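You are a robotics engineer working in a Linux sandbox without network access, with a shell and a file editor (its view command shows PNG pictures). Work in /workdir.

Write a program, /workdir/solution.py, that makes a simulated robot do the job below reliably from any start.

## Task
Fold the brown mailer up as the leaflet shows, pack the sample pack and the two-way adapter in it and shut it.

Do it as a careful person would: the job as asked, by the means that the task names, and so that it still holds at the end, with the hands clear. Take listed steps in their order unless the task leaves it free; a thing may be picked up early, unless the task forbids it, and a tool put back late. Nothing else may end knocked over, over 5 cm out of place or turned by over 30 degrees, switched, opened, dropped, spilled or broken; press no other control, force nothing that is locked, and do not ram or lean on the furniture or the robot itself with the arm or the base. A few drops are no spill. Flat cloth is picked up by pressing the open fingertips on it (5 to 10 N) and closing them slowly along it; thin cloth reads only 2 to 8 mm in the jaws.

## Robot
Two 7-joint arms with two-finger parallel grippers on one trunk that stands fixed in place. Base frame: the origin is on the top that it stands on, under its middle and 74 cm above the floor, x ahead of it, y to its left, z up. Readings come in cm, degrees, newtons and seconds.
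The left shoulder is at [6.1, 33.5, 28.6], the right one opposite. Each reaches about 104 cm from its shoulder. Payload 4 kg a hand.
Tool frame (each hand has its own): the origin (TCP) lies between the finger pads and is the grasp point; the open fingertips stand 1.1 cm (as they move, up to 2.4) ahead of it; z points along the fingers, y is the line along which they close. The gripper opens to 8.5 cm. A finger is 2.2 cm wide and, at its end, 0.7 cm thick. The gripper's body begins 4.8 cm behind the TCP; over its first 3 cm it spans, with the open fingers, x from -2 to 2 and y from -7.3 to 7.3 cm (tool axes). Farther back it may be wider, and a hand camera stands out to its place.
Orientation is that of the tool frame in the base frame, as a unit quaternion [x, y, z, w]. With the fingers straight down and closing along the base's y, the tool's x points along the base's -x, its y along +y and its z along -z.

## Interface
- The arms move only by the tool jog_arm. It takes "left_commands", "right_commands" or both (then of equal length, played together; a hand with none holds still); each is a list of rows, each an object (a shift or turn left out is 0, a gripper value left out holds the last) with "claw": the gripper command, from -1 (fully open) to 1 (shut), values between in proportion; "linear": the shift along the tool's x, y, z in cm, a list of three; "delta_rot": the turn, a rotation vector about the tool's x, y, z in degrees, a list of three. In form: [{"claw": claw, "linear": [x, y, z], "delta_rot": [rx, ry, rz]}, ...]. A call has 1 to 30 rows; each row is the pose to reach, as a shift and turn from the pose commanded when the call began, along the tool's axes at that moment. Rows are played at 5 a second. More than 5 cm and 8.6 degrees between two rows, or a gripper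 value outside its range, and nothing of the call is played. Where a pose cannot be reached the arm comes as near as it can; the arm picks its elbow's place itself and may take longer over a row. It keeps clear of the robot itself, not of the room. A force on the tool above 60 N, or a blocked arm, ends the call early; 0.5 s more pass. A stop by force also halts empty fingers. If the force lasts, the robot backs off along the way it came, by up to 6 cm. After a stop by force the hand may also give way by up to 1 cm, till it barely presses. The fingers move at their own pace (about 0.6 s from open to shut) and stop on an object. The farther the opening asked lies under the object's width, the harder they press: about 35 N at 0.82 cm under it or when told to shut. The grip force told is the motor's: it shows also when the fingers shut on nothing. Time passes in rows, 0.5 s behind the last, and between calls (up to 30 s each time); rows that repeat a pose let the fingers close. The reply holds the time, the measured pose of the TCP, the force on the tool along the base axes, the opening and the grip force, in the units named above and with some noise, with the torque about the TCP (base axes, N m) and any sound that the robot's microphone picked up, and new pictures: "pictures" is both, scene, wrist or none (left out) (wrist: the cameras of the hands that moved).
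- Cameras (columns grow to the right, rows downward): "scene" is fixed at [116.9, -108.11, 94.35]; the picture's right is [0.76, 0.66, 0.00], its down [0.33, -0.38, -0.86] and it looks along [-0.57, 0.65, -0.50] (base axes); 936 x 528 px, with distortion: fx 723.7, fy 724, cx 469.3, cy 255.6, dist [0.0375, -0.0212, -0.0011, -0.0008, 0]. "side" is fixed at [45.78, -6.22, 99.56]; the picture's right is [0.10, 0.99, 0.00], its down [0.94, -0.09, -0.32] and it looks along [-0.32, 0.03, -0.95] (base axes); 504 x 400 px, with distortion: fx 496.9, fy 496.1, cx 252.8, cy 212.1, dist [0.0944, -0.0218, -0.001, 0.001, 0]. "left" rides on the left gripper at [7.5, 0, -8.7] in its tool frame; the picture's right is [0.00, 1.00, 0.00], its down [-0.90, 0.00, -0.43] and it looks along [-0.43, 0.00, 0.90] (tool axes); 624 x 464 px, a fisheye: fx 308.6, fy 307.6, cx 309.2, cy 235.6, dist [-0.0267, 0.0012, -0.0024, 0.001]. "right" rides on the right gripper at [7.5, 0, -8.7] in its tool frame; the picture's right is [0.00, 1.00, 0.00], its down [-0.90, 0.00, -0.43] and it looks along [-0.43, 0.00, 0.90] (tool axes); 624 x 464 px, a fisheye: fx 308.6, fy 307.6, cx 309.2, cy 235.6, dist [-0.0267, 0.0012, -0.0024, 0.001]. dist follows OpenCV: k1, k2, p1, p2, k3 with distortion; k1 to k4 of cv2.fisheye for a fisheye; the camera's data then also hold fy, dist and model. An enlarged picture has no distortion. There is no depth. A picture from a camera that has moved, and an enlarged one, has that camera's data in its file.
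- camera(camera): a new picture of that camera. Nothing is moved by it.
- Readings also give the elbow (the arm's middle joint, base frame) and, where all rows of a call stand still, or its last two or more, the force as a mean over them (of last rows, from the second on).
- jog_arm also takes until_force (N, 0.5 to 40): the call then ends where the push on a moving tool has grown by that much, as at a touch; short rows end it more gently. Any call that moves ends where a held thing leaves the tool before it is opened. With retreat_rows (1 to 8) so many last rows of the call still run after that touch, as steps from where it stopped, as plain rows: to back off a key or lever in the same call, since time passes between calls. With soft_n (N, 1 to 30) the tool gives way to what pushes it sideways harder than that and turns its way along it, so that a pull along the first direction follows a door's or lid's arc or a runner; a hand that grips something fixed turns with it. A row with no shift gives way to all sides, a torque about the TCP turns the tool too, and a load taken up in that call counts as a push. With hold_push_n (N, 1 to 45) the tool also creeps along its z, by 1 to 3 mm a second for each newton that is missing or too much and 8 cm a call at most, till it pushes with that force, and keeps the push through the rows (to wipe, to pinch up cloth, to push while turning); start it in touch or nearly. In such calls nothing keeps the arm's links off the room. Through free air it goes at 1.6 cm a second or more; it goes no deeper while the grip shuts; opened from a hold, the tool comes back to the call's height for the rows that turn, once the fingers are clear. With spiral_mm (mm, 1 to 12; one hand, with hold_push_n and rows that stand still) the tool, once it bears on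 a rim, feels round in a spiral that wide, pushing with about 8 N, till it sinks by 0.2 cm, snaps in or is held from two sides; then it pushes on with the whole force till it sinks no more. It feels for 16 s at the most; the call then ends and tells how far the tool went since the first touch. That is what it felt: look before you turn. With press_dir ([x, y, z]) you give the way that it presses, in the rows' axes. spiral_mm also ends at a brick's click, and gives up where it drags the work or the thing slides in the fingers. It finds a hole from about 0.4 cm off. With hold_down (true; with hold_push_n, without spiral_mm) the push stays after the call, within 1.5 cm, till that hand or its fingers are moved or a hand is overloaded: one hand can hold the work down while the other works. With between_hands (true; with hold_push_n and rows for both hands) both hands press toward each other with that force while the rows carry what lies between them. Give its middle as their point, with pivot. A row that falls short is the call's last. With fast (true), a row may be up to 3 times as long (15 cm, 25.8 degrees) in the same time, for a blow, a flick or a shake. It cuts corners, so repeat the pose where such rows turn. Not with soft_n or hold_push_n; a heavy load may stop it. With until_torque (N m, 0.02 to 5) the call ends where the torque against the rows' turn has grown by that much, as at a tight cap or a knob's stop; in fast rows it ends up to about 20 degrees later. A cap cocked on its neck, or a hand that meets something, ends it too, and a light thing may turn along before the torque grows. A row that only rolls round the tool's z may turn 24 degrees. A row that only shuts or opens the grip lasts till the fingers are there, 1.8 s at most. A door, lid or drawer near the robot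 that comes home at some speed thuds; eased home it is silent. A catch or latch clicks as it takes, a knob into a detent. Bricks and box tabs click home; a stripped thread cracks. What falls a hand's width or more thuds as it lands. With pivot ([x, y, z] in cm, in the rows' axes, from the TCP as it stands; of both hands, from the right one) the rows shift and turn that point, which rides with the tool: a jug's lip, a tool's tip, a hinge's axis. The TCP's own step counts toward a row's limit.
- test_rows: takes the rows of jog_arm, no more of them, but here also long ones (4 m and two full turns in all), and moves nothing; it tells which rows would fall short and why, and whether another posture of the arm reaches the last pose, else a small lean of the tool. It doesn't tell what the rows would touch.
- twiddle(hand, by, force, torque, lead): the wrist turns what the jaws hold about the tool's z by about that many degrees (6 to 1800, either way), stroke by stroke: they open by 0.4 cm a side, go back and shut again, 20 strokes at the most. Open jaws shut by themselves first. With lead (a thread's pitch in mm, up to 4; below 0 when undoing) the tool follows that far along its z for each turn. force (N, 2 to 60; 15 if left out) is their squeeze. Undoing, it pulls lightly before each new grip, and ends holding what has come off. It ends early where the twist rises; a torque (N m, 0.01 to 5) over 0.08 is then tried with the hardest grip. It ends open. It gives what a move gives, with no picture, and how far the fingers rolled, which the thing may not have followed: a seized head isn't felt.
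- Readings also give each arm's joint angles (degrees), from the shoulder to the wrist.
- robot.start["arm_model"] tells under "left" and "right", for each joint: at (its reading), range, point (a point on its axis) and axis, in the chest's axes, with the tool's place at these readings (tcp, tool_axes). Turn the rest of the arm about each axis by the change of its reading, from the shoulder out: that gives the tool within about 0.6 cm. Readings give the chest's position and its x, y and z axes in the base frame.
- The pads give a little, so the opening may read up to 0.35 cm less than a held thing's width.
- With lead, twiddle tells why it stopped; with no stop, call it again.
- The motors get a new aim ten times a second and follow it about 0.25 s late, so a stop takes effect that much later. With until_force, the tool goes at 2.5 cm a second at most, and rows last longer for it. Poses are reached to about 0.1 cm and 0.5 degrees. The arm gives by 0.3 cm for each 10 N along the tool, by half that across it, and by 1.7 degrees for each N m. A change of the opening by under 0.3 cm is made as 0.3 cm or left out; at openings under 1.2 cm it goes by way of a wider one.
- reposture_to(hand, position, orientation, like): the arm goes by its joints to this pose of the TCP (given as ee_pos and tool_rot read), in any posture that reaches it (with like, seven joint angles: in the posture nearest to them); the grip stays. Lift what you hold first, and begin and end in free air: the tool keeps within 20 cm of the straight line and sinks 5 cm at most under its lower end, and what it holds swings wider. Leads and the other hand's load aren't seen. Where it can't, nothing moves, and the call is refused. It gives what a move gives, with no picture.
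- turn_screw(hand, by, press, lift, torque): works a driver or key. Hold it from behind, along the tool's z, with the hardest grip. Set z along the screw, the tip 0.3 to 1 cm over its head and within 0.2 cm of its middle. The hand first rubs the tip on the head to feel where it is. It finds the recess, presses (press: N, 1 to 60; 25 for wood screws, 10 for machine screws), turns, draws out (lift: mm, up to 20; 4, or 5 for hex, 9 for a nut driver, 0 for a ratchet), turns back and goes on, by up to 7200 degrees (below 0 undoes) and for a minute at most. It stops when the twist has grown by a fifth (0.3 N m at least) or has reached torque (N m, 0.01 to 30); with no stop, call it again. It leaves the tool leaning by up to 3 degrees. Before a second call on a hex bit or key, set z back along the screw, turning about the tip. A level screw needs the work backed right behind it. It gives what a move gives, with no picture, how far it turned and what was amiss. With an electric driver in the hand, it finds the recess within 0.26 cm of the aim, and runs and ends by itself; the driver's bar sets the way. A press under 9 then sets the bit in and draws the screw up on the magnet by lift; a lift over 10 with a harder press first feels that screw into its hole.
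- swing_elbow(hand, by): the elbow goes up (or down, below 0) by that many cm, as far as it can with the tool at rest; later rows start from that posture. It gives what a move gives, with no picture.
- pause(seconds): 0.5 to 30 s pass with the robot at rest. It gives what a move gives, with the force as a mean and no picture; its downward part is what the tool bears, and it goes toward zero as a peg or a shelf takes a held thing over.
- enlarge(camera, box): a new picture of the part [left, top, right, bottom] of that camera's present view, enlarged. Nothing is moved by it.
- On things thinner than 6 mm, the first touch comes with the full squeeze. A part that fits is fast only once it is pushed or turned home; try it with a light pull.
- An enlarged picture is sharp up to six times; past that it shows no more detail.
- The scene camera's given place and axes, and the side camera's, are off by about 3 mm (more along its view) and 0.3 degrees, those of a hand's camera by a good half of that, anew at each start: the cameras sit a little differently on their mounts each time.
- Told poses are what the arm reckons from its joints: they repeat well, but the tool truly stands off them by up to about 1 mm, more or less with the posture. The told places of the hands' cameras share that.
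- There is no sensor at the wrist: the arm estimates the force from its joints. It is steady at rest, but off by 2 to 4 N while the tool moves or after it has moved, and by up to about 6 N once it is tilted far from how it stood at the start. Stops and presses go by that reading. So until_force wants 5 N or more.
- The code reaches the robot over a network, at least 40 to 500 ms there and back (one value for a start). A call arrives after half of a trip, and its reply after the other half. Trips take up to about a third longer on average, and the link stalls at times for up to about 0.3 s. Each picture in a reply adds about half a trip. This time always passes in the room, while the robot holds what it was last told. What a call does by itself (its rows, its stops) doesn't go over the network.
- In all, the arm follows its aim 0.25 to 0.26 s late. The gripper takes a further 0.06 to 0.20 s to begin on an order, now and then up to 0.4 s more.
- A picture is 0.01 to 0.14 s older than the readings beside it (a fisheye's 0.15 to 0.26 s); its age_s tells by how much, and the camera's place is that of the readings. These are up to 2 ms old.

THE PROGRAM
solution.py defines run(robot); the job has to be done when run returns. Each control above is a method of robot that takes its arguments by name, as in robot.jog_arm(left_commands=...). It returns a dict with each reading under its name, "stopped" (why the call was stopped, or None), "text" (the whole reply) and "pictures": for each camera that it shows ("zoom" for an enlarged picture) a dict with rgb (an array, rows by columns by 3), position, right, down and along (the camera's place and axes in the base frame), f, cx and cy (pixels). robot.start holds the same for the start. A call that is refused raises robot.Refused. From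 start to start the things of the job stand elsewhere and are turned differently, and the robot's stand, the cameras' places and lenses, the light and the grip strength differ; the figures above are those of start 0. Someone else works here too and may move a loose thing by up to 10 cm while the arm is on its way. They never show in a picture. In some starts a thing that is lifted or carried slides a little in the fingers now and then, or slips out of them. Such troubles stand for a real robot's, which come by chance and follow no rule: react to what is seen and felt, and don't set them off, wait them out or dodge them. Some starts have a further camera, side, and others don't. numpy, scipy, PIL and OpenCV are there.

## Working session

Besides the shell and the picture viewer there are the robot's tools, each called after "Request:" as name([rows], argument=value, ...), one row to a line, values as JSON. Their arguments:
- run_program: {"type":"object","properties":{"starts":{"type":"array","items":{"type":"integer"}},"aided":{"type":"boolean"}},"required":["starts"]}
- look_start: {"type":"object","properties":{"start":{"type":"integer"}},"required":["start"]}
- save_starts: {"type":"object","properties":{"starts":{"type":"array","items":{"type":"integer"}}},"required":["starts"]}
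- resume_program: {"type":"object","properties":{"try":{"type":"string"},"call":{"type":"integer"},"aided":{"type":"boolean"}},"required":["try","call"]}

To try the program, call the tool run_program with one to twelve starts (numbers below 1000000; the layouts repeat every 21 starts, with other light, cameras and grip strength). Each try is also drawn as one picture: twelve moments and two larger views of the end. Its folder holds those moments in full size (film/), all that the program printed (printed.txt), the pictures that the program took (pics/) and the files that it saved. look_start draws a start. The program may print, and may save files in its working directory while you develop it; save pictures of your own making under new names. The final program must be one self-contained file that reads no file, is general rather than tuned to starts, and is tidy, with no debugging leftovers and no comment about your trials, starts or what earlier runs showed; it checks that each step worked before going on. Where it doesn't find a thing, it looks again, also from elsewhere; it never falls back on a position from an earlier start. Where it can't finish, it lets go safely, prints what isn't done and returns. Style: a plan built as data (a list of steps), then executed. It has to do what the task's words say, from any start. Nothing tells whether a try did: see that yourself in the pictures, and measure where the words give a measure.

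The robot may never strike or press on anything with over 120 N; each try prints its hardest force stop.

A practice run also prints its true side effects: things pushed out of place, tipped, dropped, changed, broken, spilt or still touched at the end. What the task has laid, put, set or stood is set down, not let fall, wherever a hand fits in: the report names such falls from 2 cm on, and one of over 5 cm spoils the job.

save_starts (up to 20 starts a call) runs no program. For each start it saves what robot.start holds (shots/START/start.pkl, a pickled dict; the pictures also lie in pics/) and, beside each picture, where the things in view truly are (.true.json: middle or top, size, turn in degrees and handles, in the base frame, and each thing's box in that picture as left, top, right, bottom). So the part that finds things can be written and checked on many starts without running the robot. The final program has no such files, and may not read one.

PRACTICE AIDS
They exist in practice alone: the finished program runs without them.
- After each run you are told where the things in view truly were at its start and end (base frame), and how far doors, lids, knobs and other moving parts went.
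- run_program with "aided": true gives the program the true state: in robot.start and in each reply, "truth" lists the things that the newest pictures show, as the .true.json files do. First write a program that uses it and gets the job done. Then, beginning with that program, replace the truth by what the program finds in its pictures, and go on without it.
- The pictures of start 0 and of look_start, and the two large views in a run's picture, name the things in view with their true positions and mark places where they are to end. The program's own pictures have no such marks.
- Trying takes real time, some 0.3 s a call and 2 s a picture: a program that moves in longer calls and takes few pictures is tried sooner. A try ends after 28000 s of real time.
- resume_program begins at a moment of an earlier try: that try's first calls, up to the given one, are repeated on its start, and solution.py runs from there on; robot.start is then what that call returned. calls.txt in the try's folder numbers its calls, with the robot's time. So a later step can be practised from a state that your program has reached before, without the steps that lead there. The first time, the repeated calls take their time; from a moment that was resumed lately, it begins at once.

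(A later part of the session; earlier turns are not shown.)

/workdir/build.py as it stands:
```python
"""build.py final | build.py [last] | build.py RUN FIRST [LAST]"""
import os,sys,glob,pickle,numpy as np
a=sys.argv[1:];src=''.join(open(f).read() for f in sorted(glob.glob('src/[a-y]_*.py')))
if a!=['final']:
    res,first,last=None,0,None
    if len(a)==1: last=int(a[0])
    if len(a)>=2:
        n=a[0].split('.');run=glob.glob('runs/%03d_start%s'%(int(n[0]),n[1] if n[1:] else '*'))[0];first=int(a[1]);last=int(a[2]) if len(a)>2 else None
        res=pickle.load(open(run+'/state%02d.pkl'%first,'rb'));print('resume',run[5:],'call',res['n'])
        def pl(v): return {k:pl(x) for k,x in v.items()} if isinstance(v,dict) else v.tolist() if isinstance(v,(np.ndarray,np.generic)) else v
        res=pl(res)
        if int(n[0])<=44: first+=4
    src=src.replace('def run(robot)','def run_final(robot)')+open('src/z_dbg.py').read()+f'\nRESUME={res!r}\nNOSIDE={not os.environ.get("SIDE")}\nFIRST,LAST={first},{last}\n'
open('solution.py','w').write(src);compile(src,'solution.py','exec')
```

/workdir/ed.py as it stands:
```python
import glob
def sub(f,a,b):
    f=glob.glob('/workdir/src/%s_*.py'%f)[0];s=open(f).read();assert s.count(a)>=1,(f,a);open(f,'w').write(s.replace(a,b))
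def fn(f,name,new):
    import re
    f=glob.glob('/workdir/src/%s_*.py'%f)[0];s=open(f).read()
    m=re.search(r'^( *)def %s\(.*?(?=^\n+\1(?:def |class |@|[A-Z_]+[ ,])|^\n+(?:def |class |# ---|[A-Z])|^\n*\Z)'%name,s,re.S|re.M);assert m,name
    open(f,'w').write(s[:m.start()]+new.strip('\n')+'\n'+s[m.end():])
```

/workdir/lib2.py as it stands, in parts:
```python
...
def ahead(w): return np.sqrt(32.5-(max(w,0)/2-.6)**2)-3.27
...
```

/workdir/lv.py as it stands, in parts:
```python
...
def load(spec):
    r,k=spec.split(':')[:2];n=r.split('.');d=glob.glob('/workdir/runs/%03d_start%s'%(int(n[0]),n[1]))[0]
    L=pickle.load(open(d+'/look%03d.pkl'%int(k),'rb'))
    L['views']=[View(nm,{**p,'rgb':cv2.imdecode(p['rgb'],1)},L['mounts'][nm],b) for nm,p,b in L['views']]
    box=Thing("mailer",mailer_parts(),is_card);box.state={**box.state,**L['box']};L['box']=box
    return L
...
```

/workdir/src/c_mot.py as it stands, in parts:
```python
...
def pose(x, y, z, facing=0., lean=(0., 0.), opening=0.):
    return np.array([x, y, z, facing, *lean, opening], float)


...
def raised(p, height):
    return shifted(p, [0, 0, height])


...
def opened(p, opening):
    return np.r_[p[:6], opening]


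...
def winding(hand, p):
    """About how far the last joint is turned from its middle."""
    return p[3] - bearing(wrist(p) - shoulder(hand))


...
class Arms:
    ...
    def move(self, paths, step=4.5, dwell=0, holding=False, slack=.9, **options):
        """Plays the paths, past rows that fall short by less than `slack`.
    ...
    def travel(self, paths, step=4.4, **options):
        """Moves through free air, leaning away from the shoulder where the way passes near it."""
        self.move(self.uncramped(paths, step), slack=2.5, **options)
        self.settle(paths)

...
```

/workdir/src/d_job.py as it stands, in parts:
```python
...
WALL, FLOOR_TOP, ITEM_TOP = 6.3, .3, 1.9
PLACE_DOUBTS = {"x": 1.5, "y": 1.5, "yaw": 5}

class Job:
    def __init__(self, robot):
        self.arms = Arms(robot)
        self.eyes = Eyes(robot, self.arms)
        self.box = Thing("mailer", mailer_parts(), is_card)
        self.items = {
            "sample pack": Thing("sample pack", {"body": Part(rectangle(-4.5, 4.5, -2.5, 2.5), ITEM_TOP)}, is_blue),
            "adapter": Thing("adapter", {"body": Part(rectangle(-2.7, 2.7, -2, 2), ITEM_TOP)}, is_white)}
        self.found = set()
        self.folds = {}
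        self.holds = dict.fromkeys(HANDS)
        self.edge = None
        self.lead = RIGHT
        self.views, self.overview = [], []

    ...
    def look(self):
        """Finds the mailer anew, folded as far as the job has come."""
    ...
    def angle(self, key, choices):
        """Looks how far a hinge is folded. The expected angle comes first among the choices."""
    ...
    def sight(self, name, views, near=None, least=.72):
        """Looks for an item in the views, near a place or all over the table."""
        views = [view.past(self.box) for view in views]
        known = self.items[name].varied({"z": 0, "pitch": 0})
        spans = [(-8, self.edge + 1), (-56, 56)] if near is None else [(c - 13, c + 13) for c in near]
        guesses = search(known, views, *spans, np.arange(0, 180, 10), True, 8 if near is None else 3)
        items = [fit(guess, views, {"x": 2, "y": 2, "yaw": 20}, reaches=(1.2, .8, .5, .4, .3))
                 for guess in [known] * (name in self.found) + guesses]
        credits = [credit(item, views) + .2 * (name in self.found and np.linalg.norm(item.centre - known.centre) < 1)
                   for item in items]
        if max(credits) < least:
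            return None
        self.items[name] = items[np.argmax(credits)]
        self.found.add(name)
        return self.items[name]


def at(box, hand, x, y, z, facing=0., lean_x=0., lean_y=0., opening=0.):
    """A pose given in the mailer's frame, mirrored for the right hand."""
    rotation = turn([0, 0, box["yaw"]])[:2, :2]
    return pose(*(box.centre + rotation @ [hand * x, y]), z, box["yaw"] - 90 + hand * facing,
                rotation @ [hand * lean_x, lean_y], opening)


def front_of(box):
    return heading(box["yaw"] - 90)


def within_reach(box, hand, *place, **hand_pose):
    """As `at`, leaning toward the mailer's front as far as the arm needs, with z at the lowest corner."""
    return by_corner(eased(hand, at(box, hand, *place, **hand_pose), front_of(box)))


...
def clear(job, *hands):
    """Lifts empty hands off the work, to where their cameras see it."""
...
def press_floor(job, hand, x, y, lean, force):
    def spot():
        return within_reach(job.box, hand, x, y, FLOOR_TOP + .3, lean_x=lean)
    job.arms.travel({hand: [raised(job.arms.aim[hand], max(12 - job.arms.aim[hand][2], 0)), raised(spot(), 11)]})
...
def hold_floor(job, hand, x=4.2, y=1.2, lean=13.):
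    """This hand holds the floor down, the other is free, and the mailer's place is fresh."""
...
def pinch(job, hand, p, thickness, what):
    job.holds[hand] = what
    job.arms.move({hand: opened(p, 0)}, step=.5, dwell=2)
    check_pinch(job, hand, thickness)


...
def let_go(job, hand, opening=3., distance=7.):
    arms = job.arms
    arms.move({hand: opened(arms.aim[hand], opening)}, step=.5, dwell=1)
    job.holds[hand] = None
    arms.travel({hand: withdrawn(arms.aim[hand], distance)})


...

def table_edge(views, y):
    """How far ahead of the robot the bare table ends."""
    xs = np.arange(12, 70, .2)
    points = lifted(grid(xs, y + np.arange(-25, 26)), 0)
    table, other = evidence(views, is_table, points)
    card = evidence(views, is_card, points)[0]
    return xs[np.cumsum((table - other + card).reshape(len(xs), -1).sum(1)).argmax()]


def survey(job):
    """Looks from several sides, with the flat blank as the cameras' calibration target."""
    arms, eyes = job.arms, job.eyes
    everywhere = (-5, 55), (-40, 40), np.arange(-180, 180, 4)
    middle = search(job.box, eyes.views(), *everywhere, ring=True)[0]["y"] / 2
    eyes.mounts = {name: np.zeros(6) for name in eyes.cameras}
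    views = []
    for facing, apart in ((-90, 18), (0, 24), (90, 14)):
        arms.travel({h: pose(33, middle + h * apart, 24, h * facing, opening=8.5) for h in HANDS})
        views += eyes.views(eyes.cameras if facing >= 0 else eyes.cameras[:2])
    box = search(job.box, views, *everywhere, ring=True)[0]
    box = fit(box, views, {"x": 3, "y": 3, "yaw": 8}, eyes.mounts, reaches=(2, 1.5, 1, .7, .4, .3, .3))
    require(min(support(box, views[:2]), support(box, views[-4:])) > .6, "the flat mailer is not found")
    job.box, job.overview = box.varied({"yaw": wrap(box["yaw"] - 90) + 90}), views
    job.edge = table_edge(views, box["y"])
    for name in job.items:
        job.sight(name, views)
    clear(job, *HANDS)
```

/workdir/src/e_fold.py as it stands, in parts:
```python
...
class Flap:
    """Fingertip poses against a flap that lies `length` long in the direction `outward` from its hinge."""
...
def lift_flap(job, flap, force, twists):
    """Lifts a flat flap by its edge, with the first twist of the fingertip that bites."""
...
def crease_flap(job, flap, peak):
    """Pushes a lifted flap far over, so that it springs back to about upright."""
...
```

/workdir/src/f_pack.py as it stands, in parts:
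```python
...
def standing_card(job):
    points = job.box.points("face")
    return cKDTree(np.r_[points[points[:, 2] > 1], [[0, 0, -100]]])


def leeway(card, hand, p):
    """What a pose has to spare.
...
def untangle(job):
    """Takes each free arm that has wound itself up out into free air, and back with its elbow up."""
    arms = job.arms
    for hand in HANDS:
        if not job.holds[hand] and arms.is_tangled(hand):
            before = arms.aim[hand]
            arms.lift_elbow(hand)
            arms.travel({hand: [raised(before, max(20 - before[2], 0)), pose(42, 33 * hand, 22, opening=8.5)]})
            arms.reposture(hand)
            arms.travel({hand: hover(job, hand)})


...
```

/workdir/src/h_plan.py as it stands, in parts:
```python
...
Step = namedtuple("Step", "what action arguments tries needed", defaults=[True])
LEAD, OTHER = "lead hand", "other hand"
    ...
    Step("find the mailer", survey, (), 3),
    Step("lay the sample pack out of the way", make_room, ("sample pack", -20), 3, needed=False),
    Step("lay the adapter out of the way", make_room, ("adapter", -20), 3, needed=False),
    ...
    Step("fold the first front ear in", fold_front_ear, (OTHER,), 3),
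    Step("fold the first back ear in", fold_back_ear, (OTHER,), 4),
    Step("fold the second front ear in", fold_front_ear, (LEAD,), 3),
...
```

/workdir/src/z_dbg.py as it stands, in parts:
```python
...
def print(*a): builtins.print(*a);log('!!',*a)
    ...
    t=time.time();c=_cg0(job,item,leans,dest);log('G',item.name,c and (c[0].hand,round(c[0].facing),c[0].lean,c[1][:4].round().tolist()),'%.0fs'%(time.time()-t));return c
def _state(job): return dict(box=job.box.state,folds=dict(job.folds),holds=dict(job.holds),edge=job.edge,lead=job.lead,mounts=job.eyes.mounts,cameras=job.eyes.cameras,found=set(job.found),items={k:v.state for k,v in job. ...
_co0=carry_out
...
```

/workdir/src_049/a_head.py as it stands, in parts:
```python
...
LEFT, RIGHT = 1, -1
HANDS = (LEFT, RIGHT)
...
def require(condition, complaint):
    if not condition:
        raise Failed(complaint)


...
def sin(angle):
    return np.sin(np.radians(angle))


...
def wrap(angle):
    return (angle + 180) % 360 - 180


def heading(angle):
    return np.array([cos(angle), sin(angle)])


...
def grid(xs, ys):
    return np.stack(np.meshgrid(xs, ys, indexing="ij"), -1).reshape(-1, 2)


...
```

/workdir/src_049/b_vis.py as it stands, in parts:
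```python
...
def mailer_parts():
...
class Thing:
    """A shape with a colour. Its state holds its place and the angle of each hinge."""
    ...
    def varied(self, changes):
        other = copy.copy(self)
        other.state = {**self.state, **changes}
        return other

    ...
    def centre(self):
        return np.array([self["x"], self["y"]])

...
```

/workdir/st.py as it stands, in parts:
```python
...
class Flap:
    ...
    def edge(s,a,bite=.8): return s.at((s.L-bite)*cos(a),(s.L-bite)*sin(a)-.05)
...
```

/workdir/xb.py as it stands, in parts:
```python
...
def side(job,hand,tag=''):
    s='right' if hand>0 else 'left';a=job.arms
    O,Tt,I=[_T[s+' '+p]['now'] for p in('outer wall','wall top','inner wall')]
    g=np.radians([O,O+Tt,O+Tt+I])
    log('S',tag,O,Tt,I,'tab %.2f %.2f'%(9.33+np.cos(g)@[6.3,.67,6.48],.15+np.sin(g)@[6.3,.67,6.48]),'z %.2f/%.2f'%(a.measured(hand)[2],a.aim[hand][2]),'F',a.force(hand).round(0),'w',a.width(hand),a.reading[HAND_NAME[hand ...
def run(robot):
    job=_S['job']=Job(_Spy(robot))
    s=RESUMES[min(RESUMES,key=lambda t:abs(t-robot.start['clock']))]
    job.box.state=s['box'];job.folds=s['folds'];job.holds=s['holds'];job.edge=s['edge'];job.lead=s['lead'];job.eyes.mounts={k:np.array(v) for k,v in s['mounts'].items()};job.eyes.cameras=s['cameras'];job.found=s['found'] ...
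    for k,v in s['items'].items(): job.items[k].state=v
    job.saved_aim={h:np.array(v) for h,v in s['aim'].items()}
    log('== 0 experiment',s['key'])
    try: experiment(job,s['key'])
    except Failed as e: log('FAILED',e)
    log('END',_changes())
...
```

```bash
cd /workdir && python3 sm.py 52.144 s 0 22 | cut -c1-200 | grep -v '^L'
```

```text
== 0 experiment 49.144:19:0
. #571 t622 untangle<experiment fw=89 bw=90 OL=90 TL=93 IL=86 OR=90 TR=94 IR=85 b@[21.7,0.2,0.2] 90/0 s@[21.6,-3.1,1.3] 2/0 t@[10.6,46.3,1.0] -126/0
I 2 adapter 10.8,47.1,54 s0.64 true ([10.6, 46.3, 1.0], -126.0)
. #585 t645 push_out<experiment t@[16.3,44.7,1.0] -119/0
X True 
I 3 adapter 16.5,45.5,61 s0.71 true ([16.3, 44.7, 1.0], -119.0)
. #596 t663 push_out<experiment t@[21.5,41.6,1.0] -122/0
X True 
== 19 pack the adapter [[21, 7, -11], [63, 8, 36]] #599 t670
I 5 adapter 21.8,42.4,58 s0.72 true ([21.5, 41.5, 1.0], -122.0)
G adapter (1, 58, 20, [22.0, 4.0, 10.0, 0.0]) 1s
I 6 adapter 21.9,42.2,58 s0.48 true ([21.5, 41.5, 1.0], -122.0)
I 7 adapter 21.9,42.3,58 s0.42 true ([21.5, 41.5, 1.0], -122.0)
. #617 t682 pick<pack t@[21.5,41.6,1.3] -122/0
. #618 t683 pick<pack t@[21.5,41.7,3.2] -122/0
. #619 t688 follow<pack t@[20.7,3.6,10.3] -180/1
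. #628 t691 set_down<pack t@[21.1,3.8,10.2] 179/9
. #629 t694 set_down<pack t@[21.2,3.8,4.4] 179/9
. #630 t696 set_down<pack t@[21.2,3.8,1.9] 179/9
. #631 t698 set_down<pack t@[21.2,3.9,1.3] 178/0
I 9 adapter 21.8,3.9,-4 s0.53 true ([21.2, 3.9, 1.3], 178.0)
== 20 fold the lid's wings in [[30, 7, -2], [64, 8, 35]] #636 t705
A lid 0.3 true -0.0
. #646 t720 fold_wings lid=-3 WL=98 WR=99
. #647 t723 fold_wings LF(-1,1,6)w0.3 lid=51 b@[21.4,0.1,0.2] 90/0 s@[21.4,-3.1,1.3] 2/0
. #648 t724 drop_wing<fold_wings WR=91
. #649 t726 drop_wing<fold_wings WR=88
. #657 t737 drop_wing<fold_wings WL=90 b@[21.0,0.0,0.2] 91/0
. #658 t740 drop_wing<fold_wings lid=47 WL=88
. #660 t746 fold_wings RF(0,-0,6)w0.0 lid=87
. #661 t748 fold_wings lid=64
A lid 63.8 true 63.5
== 21 crease the tuck flap [[20, 8, -12], [47, 7, 17]] #666 t752
. #671 t757 hold_box<crease_tuck s@[21.2,-3.2,1.3] 3/0 t@[20.8,3.8,1.3] 179/0
. #678 t765 crease_tuck lid=85 tk=4
. #679 t767 crease_tuck RF(3,-0,6)w0.0 lid=87 tk=22
. #680 t769 crease_tuck RF(8,-0,3)w0.0 fw=91 tk=46
. #681 t770 crease_tuck RF(11,-0,4)w0.0 bw=91 tk=56
. #682 t773 crease_tuck lid=73 tk=26
. #683 t777 crease_tuck bw=87 lid=46 tk=109
. #685 t783 crease_tuck bw=89 lid=50 tk=62
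A lid 49.0 true 49.6
A tk 62.5 true 61.8
== 22 shut the lid [[40, 18, -18], [44, 30, 3]] #694 t785
. #700 t794 shut_lid lid=55 tk=64
. #701 t796 shut_lid tk=114
. #702 t798 shut_lid lid=67 tk=103
. #704 t801 shut_lid lid=69
. #705 t804 shut_lid lid=92 tk=88
A lid 89.9 true 91.5
A tk 90.0 true 88.0
END 
```

```bash
cd /workdir; ls shots/12/ shots/12/pics; python3 - <<'EOF'
import cv2,glob,numpy as np,json
f=sorted(glob.glob('/workdir/shots/12/pics/*.png'));im={p.split('_')[-1][:-4]:cv2.imread(p) for p in f}
r=lambda a,h:cv2.resize(a,(int(a.shape[1]*h/a.shape[0]),h))
top=np.hstack([im['scene'],r(im['side'],528)]);bot=np.hstack([im['left'],im['right']]);W=top.shape[1]
cv2.imwrite('/workdir/pics/a.png',np.vstack([top,np.pad(bot,((0,0),(0,W-bot.shape[1]),(0,0)))]))
for p in glob.glob('/workdir/shots/12/pics/*.json'):
    d=json.load(open(p))
    if 'true' not in p: print(p[-16:],d.get('position'),d.get('along'))
    elif 'scene' in p or 'side' in p: print([(t['name'],t.get('centre'),t.get('yaw')) for t in (d if isinstance(d,list) else d.get('things',[])) if 'mailer ' not in t['name']])
EOF
```

```text
shots/12/:
pics
start.pkl

shots/12/pics:
000_left.json
000_left.png
000_left.true.json
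000_right.json
000_right.png
000_right.true.json
000_scene.json
000_scene.png
000_scene.true.json
000_side.json
000_side.png
000_side.true.json
cs/000_left.json [40.42, 58.02, 32.27] [0.4308, 0.0002, -0.9025]
[('brown mailer', [9.7, 15.8, 0.2], -98.0), ('sample pack', [23.1, 41.3, 1.0], 149.0), ('two-way adapter', [19.3, -28.5, 1.0], 157.0), ('fuse carton', [58.0, 56.0, 4.5], -87.0), ('fuse carton', [58.5, 48.5, 4.5], -92.0), ('marker pen', [47.0, 50.0, 0.9], -78.0), ('fuse carton', [58.0, 41.0, 4.5], -85.0), ('leaflet', [51.9, 10.2, 13.3], -92.0)]
s/000_scene.json [-26.64, -38.03, 92.37] [0.3987, 0.4915, -0.7743]
[('brown mailer', [9.7, 15.8, 0.2], -98.0), ('sample pack', [23.1, 41.3, 1.0], 149.0), ('two-way adapter', [19.3, -28.5, 1.0], 157.0), ('fuse carton', [58.0, 56.0, 4.5], -87.0), ('fuse carton', [58.5, 48.5, 4.5], -92.0), ('marker pen', [47.0, 50.0, 0.9], -78.0), ('fuse carton', [58.0, 41.0, 4.5], -85.0), ('leaflet', [51.9, 10.2, 13.3], -92.0)]
cs/000_side.json [-24.83, 7.82, 146.35] [0.2817, -0.0093, -0.9595]
s/000_right.json [29.58, 6.89, 41.67] [0.4295, 0.0011, -0.9031]
```

View /workdir/pics/a.png

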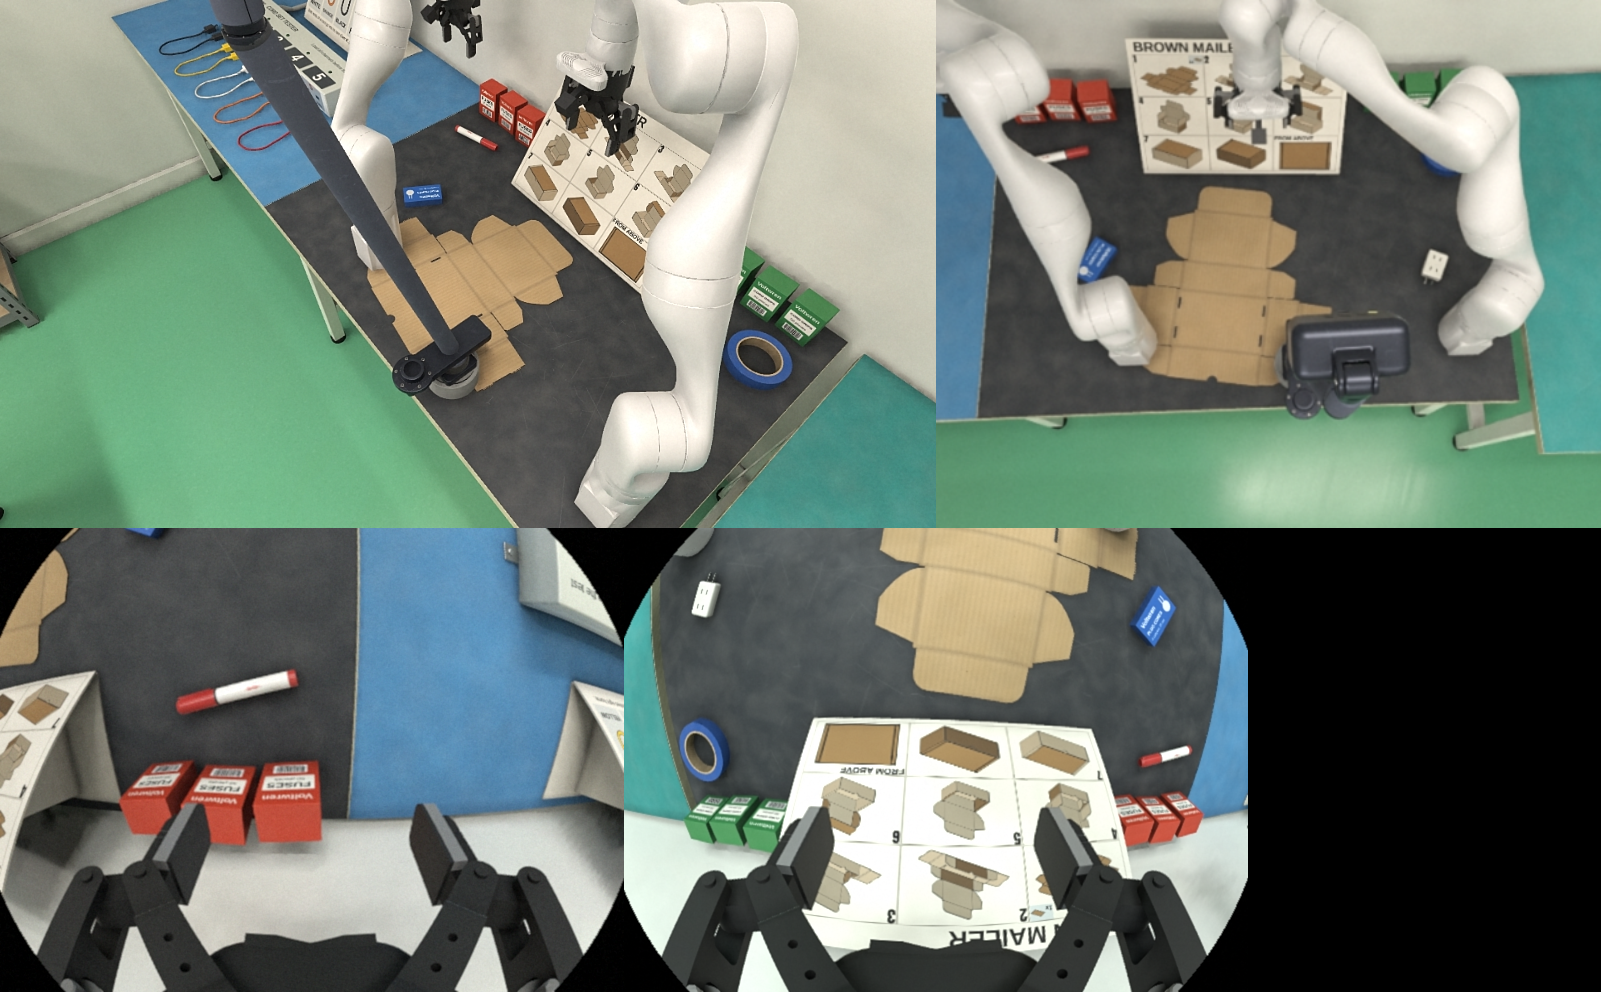

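```bash
cd /workdir && cat > /tmp/e5.py <<'EOF'
from ed import *
sub('d','''        self.edge = None
''','''        self.edge = self.table_end = self.backdrop = None
''')
sub('d','spans = [(-8, self.edge + 1), (-56, 56)]','spans = [(-8, self.table_end + 1), (-56, 56)]')
sub('d','''def front_of(box):''','''def head_on(box):
    """The mailer's frame, turned half round if the lid points away from the robot."""
    return box.varied({"yaw": box["yaw"] % 180})


def front_of(box):''')
sub('d','within_reach(job.box, hand, x, y, FLOOR_TOP + .3, lean_x=lean)','within_reach(head_on(job.box), hand, x, y, FLOOR_TOP + .3, lean_x=lean)')
sub('d','''    job.edge = table_edge(views, box["y"])
''','''    job.edge = job.table_end = table_end(views, box["y"])
    if sin(box["yaw"]) < 0:
        job.backdrop, job.edge = job.table_end, job.table_end - ROOM_BEFORE_LEAFLET
        job.lead = RIGHT if box["y"] > 0 else LEFT
''')
sub('d','def table_edge(views, y):','def table_end(views, y):')
sub('d','''    """Looks from several sides, with the flat blank as the cameras' calibration target."""''',
'''    """Looks from several sides, with the flat blank as the cameras' calibration target.

    The lid points to the leaflet. Where that is ahead, the work is kept short of it as of a table's edge.
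    """''')
sub('d','PLACE_DOUBTS =','ROOM_BEFORE_LEAFLET = 14\nPLACE_DOUBTS =')
fn('e','fold_back_ear','''
def stand_back_ear(job, hand, side):
    """This hand stands up the back ear of that side of the mailer, which lies on the hand's own side."""
    flap = Flap(head_on(job.box), hand, (9, 8.6 * hand * side), (1, 0), 5.4)
    lift_flap(job, flap, 8.5, (-6, 4, -15, -30))
    crease_flap(job, flap, 149)
    require(job.angle(("back ear", side), (86, 60, 40, 20, 0)) > 65, "the back ear does not stand")


def fold_back_ear(job, hand):
    if job.folds.get(("back ear", hand), 0) <= 65:
        hold_floor(job, -hand)
        stand_back_ear(job, hand, hand)


def raise_handle(job, hand):
    """Stands a back ear up as a handle, if the blank has to be turned round."""
    if job.backdrop:
        hold_floor(job, -hand, 5.5, -16)
        stand_back_ear(job, hand, -hand)
        clear(job, -hand)


def turn_round(job, hand):
    """Turns a blank by its handle until the lid points to the robot. The handle passes on the far side."""
    if not job.backdrop or abs(job.look()["yaw"] - 90) < 15:
        return
    arms, box = job.arms, job.box
    sweep = -hand * (hand * (box["yaw"] - 90) % 360)
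    hub, end = np.array([job.backdrop - 27.5, -2 * hand]), box.at(job.backdrop - 18.5, -4 * hand, box["yaw"] + sweep)
    places = [box] + [box.at(*(hub - 5 * heading(yaw + 90)), yaw)
                      for yaw in box["yaw"] + sweep * np.linspace(0, 1, 13)[1:-2]] + [end]
    grips = np.array([at(place, -hand, 9.15, 8.6, 2.4) for place in places])
    grips[:, 3] -= 180 * round(np.mean([winding(hand, p) for p in grips]) / 180)
    arms.travel({-hand: pose(32, -36 * hand, 20, -70 * hand, opening=8.5)})
    arms.travel({hand: opened(raised(grips[0], 9), 4)})
    require(np.linalg.norm(job.look().centre - box.centre) < 1, "the mailer has moved")
    arms.travel({hand: opened(grips[0], 4)})
    pinch(job, hand, grips[0], .3, "handle")
    try:
        arms.move({hand: list(grips)}, step=1.5, holding=True)
    finally:
        job.box = places[abs(grips[:, 3] - arms.aim[hand][3]).argmin()]
        job.box = job.box.varied({"yaw": wrap(job.box["yaw"] - 90) + 90})
    let_go(job, hand)
    clear(job, *HANDS)
    require(abs(job.look()["yaw"] - 90) < 15, "the mailer has not turned with the hand")
''')
sub('f','''    points = job.box.points("face")
    return cKDTree(np.r_[points[points[:, 2] > 1], [[0, 0, -100]]])''','''    """Points on what stands up of the mailer, and on a slope like the leaflet's if that is ahead."""
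    points = job.box.points("face")
    slope = [((job.backdrop or 200) + .7 * z, y, z) for y, z in grid(np.arange(-60, 61, 2), np.arange(0, 28, 2))]
    return cKDTree(np.r_[points[points[:, 2] > 1], slope])''')
sub('f','pose(42, 33 * hand, 22, opening=8.5)','pose(38, 36 * hand, 22, opening=8.5)')
sub('h','''    Step("lay the sample pack out of the way"''','''    Step("stand a back ear up as a handle", raise_handle, (LEAD,), 3),
    Step("turn the mailer round", turn_round, (LEAD,), 3),
    Step("lay the sample pack out of the way"''')
sub('z','edge=job.edge,','edge=job.edge,table_end=job.table_end,backdrop=job.backdrop,')
sub('z',"job.edge=s['edge'];","job.edge=s['edge'];job.table_end=s.get('table_end',s['edge']);job.backdrop=s.get('backdrop');")
s=open('xb.py').read().replace("job.edge=s['edge'];","job.edge=s['edge'];job.table_end=s.get('table_end',s['edge']);job.backdrop=s.get('backdrop');");open('xb.py','w').write(s)
s=open('build.py').read().replace("        if int(n[0])<=44: first+=4\n","        if int(n[0])<=44: first+=4\n        if int(n[0])<=52: first+=2\n");open('build.py','w').write(s)
EOF
PYTHONPATH=. python3 /tmp/e5.py; SIDE=1 python3 build.py; python3 - <<'EOF'
exec(''.join(open(f).read() for f in sorted(__import__('glob').glob('/workdir/src/[a-y]_*.py'))))
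box=Thing("mailer",mailer_parts(),is_card).at(9.7,15.8,262);hand=-1
class J: pass
job=J();job.backdrop=42.5;job.box=box
sweep = -hand * (hand * (box["yaw"] - 90) % 360)
hub, end = np.array([job.backdrop - 27.5, -2 * hand]), box.at(job.backdrop - 18.5, -4 * hand, box["yaw"] + sweep)
places = [box] + [box.at(*(hub - 5 * heading(yaw + 90)), yaw) for yaw in box["yaw"] + sweep * np.linspace(0, 1, 13)[1:-2]] + [end]
grips = np.array([at(place, -hand, 9.15, 8.6, 2.4) for place in places])
grips[:, 3] -= 180 * round(np.mean([winding(hand, p) for p in grips]) / 180)
card=standing_card(job)
for b,g in zip(places,grips): r=b.points('rim');print(b.centre.round(1),round(b['yaw']),g[:4].round(),r[:,:2].min(0).round(),r[:,:2].max(0).round(1),leeway(card,hand,g).round())
EOF
```

```text
[ 9.7 15.8] 262 [17.  6.  2. -8.] [-4. -7.] [39.5 38.7] [20.  8. 11. 27. 15. 88. 80.]
[10.   1.3] 278 [20. -7.  2.  8.] [ -3. -22.] [39.9 24.2] [ 18.  11.  11.  30.   5. 100. 107.]
[10.4  0. ] 293 [22. -5.  2. 23.] [ -5. -23.] [39.6 22.6] [ 16.  13.  11.  32.   8.  97. 125.]
[11.1 -1.1] 309 [24. -3.  2. 39.] [ -7. -22.] [37.9 22.5] [ 15.  14.  11.  33.  10.  94. 141.]
[12.1 -2.1] 325 [25. -0.  2. 55.] [ -9. -19.] [35.2 25.4] [ 15.  14.  11.  33.  13.  91. 156.]
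[13.3 -2.7] 340 [25.  2.  2. 70.] [-10. -18.] [36.1 26.8] [ 15.  14.  11.  33.  15.  88. 154.]
[14.7 -3. ] 356 [24.  5.  2. 86.] [ -8. -16.] [37.4 26.7] [ 15.  14.  11.  32.  17.  85. 140.]
[16.  -2.9] 372 [ 23.   7.   2. 102.] [ -7. -17.] [39.  26.9] [ 16.  13.  11.  31.  19.  83. 127.]
[17.3 -2.4] 387 [ 21.   9.   2. 117.] [ -5. -18.] [39.5 26.4] [ 18.  12.  11.  28.  20.  82. 115.]
[18.4 -1.7] 403 [ 19.  11.   2. 133.] [ -6. -21.] [38.2 24.1] [ 20.  11.  11.  25.  21.  81. 102.]
[19.3 -0.6] 419 [ 17.  12.   2. 149.] [ -9. -22.] [35.6 21.8] [22.  9. 11. 22. 21. 81. 90.]
[24.  4.] 450 [ 15.  13.   2. 180.] [ -5. -18.] [36.2 26.5] [23.  6. 11. 21. 22. 80. 60.]
```

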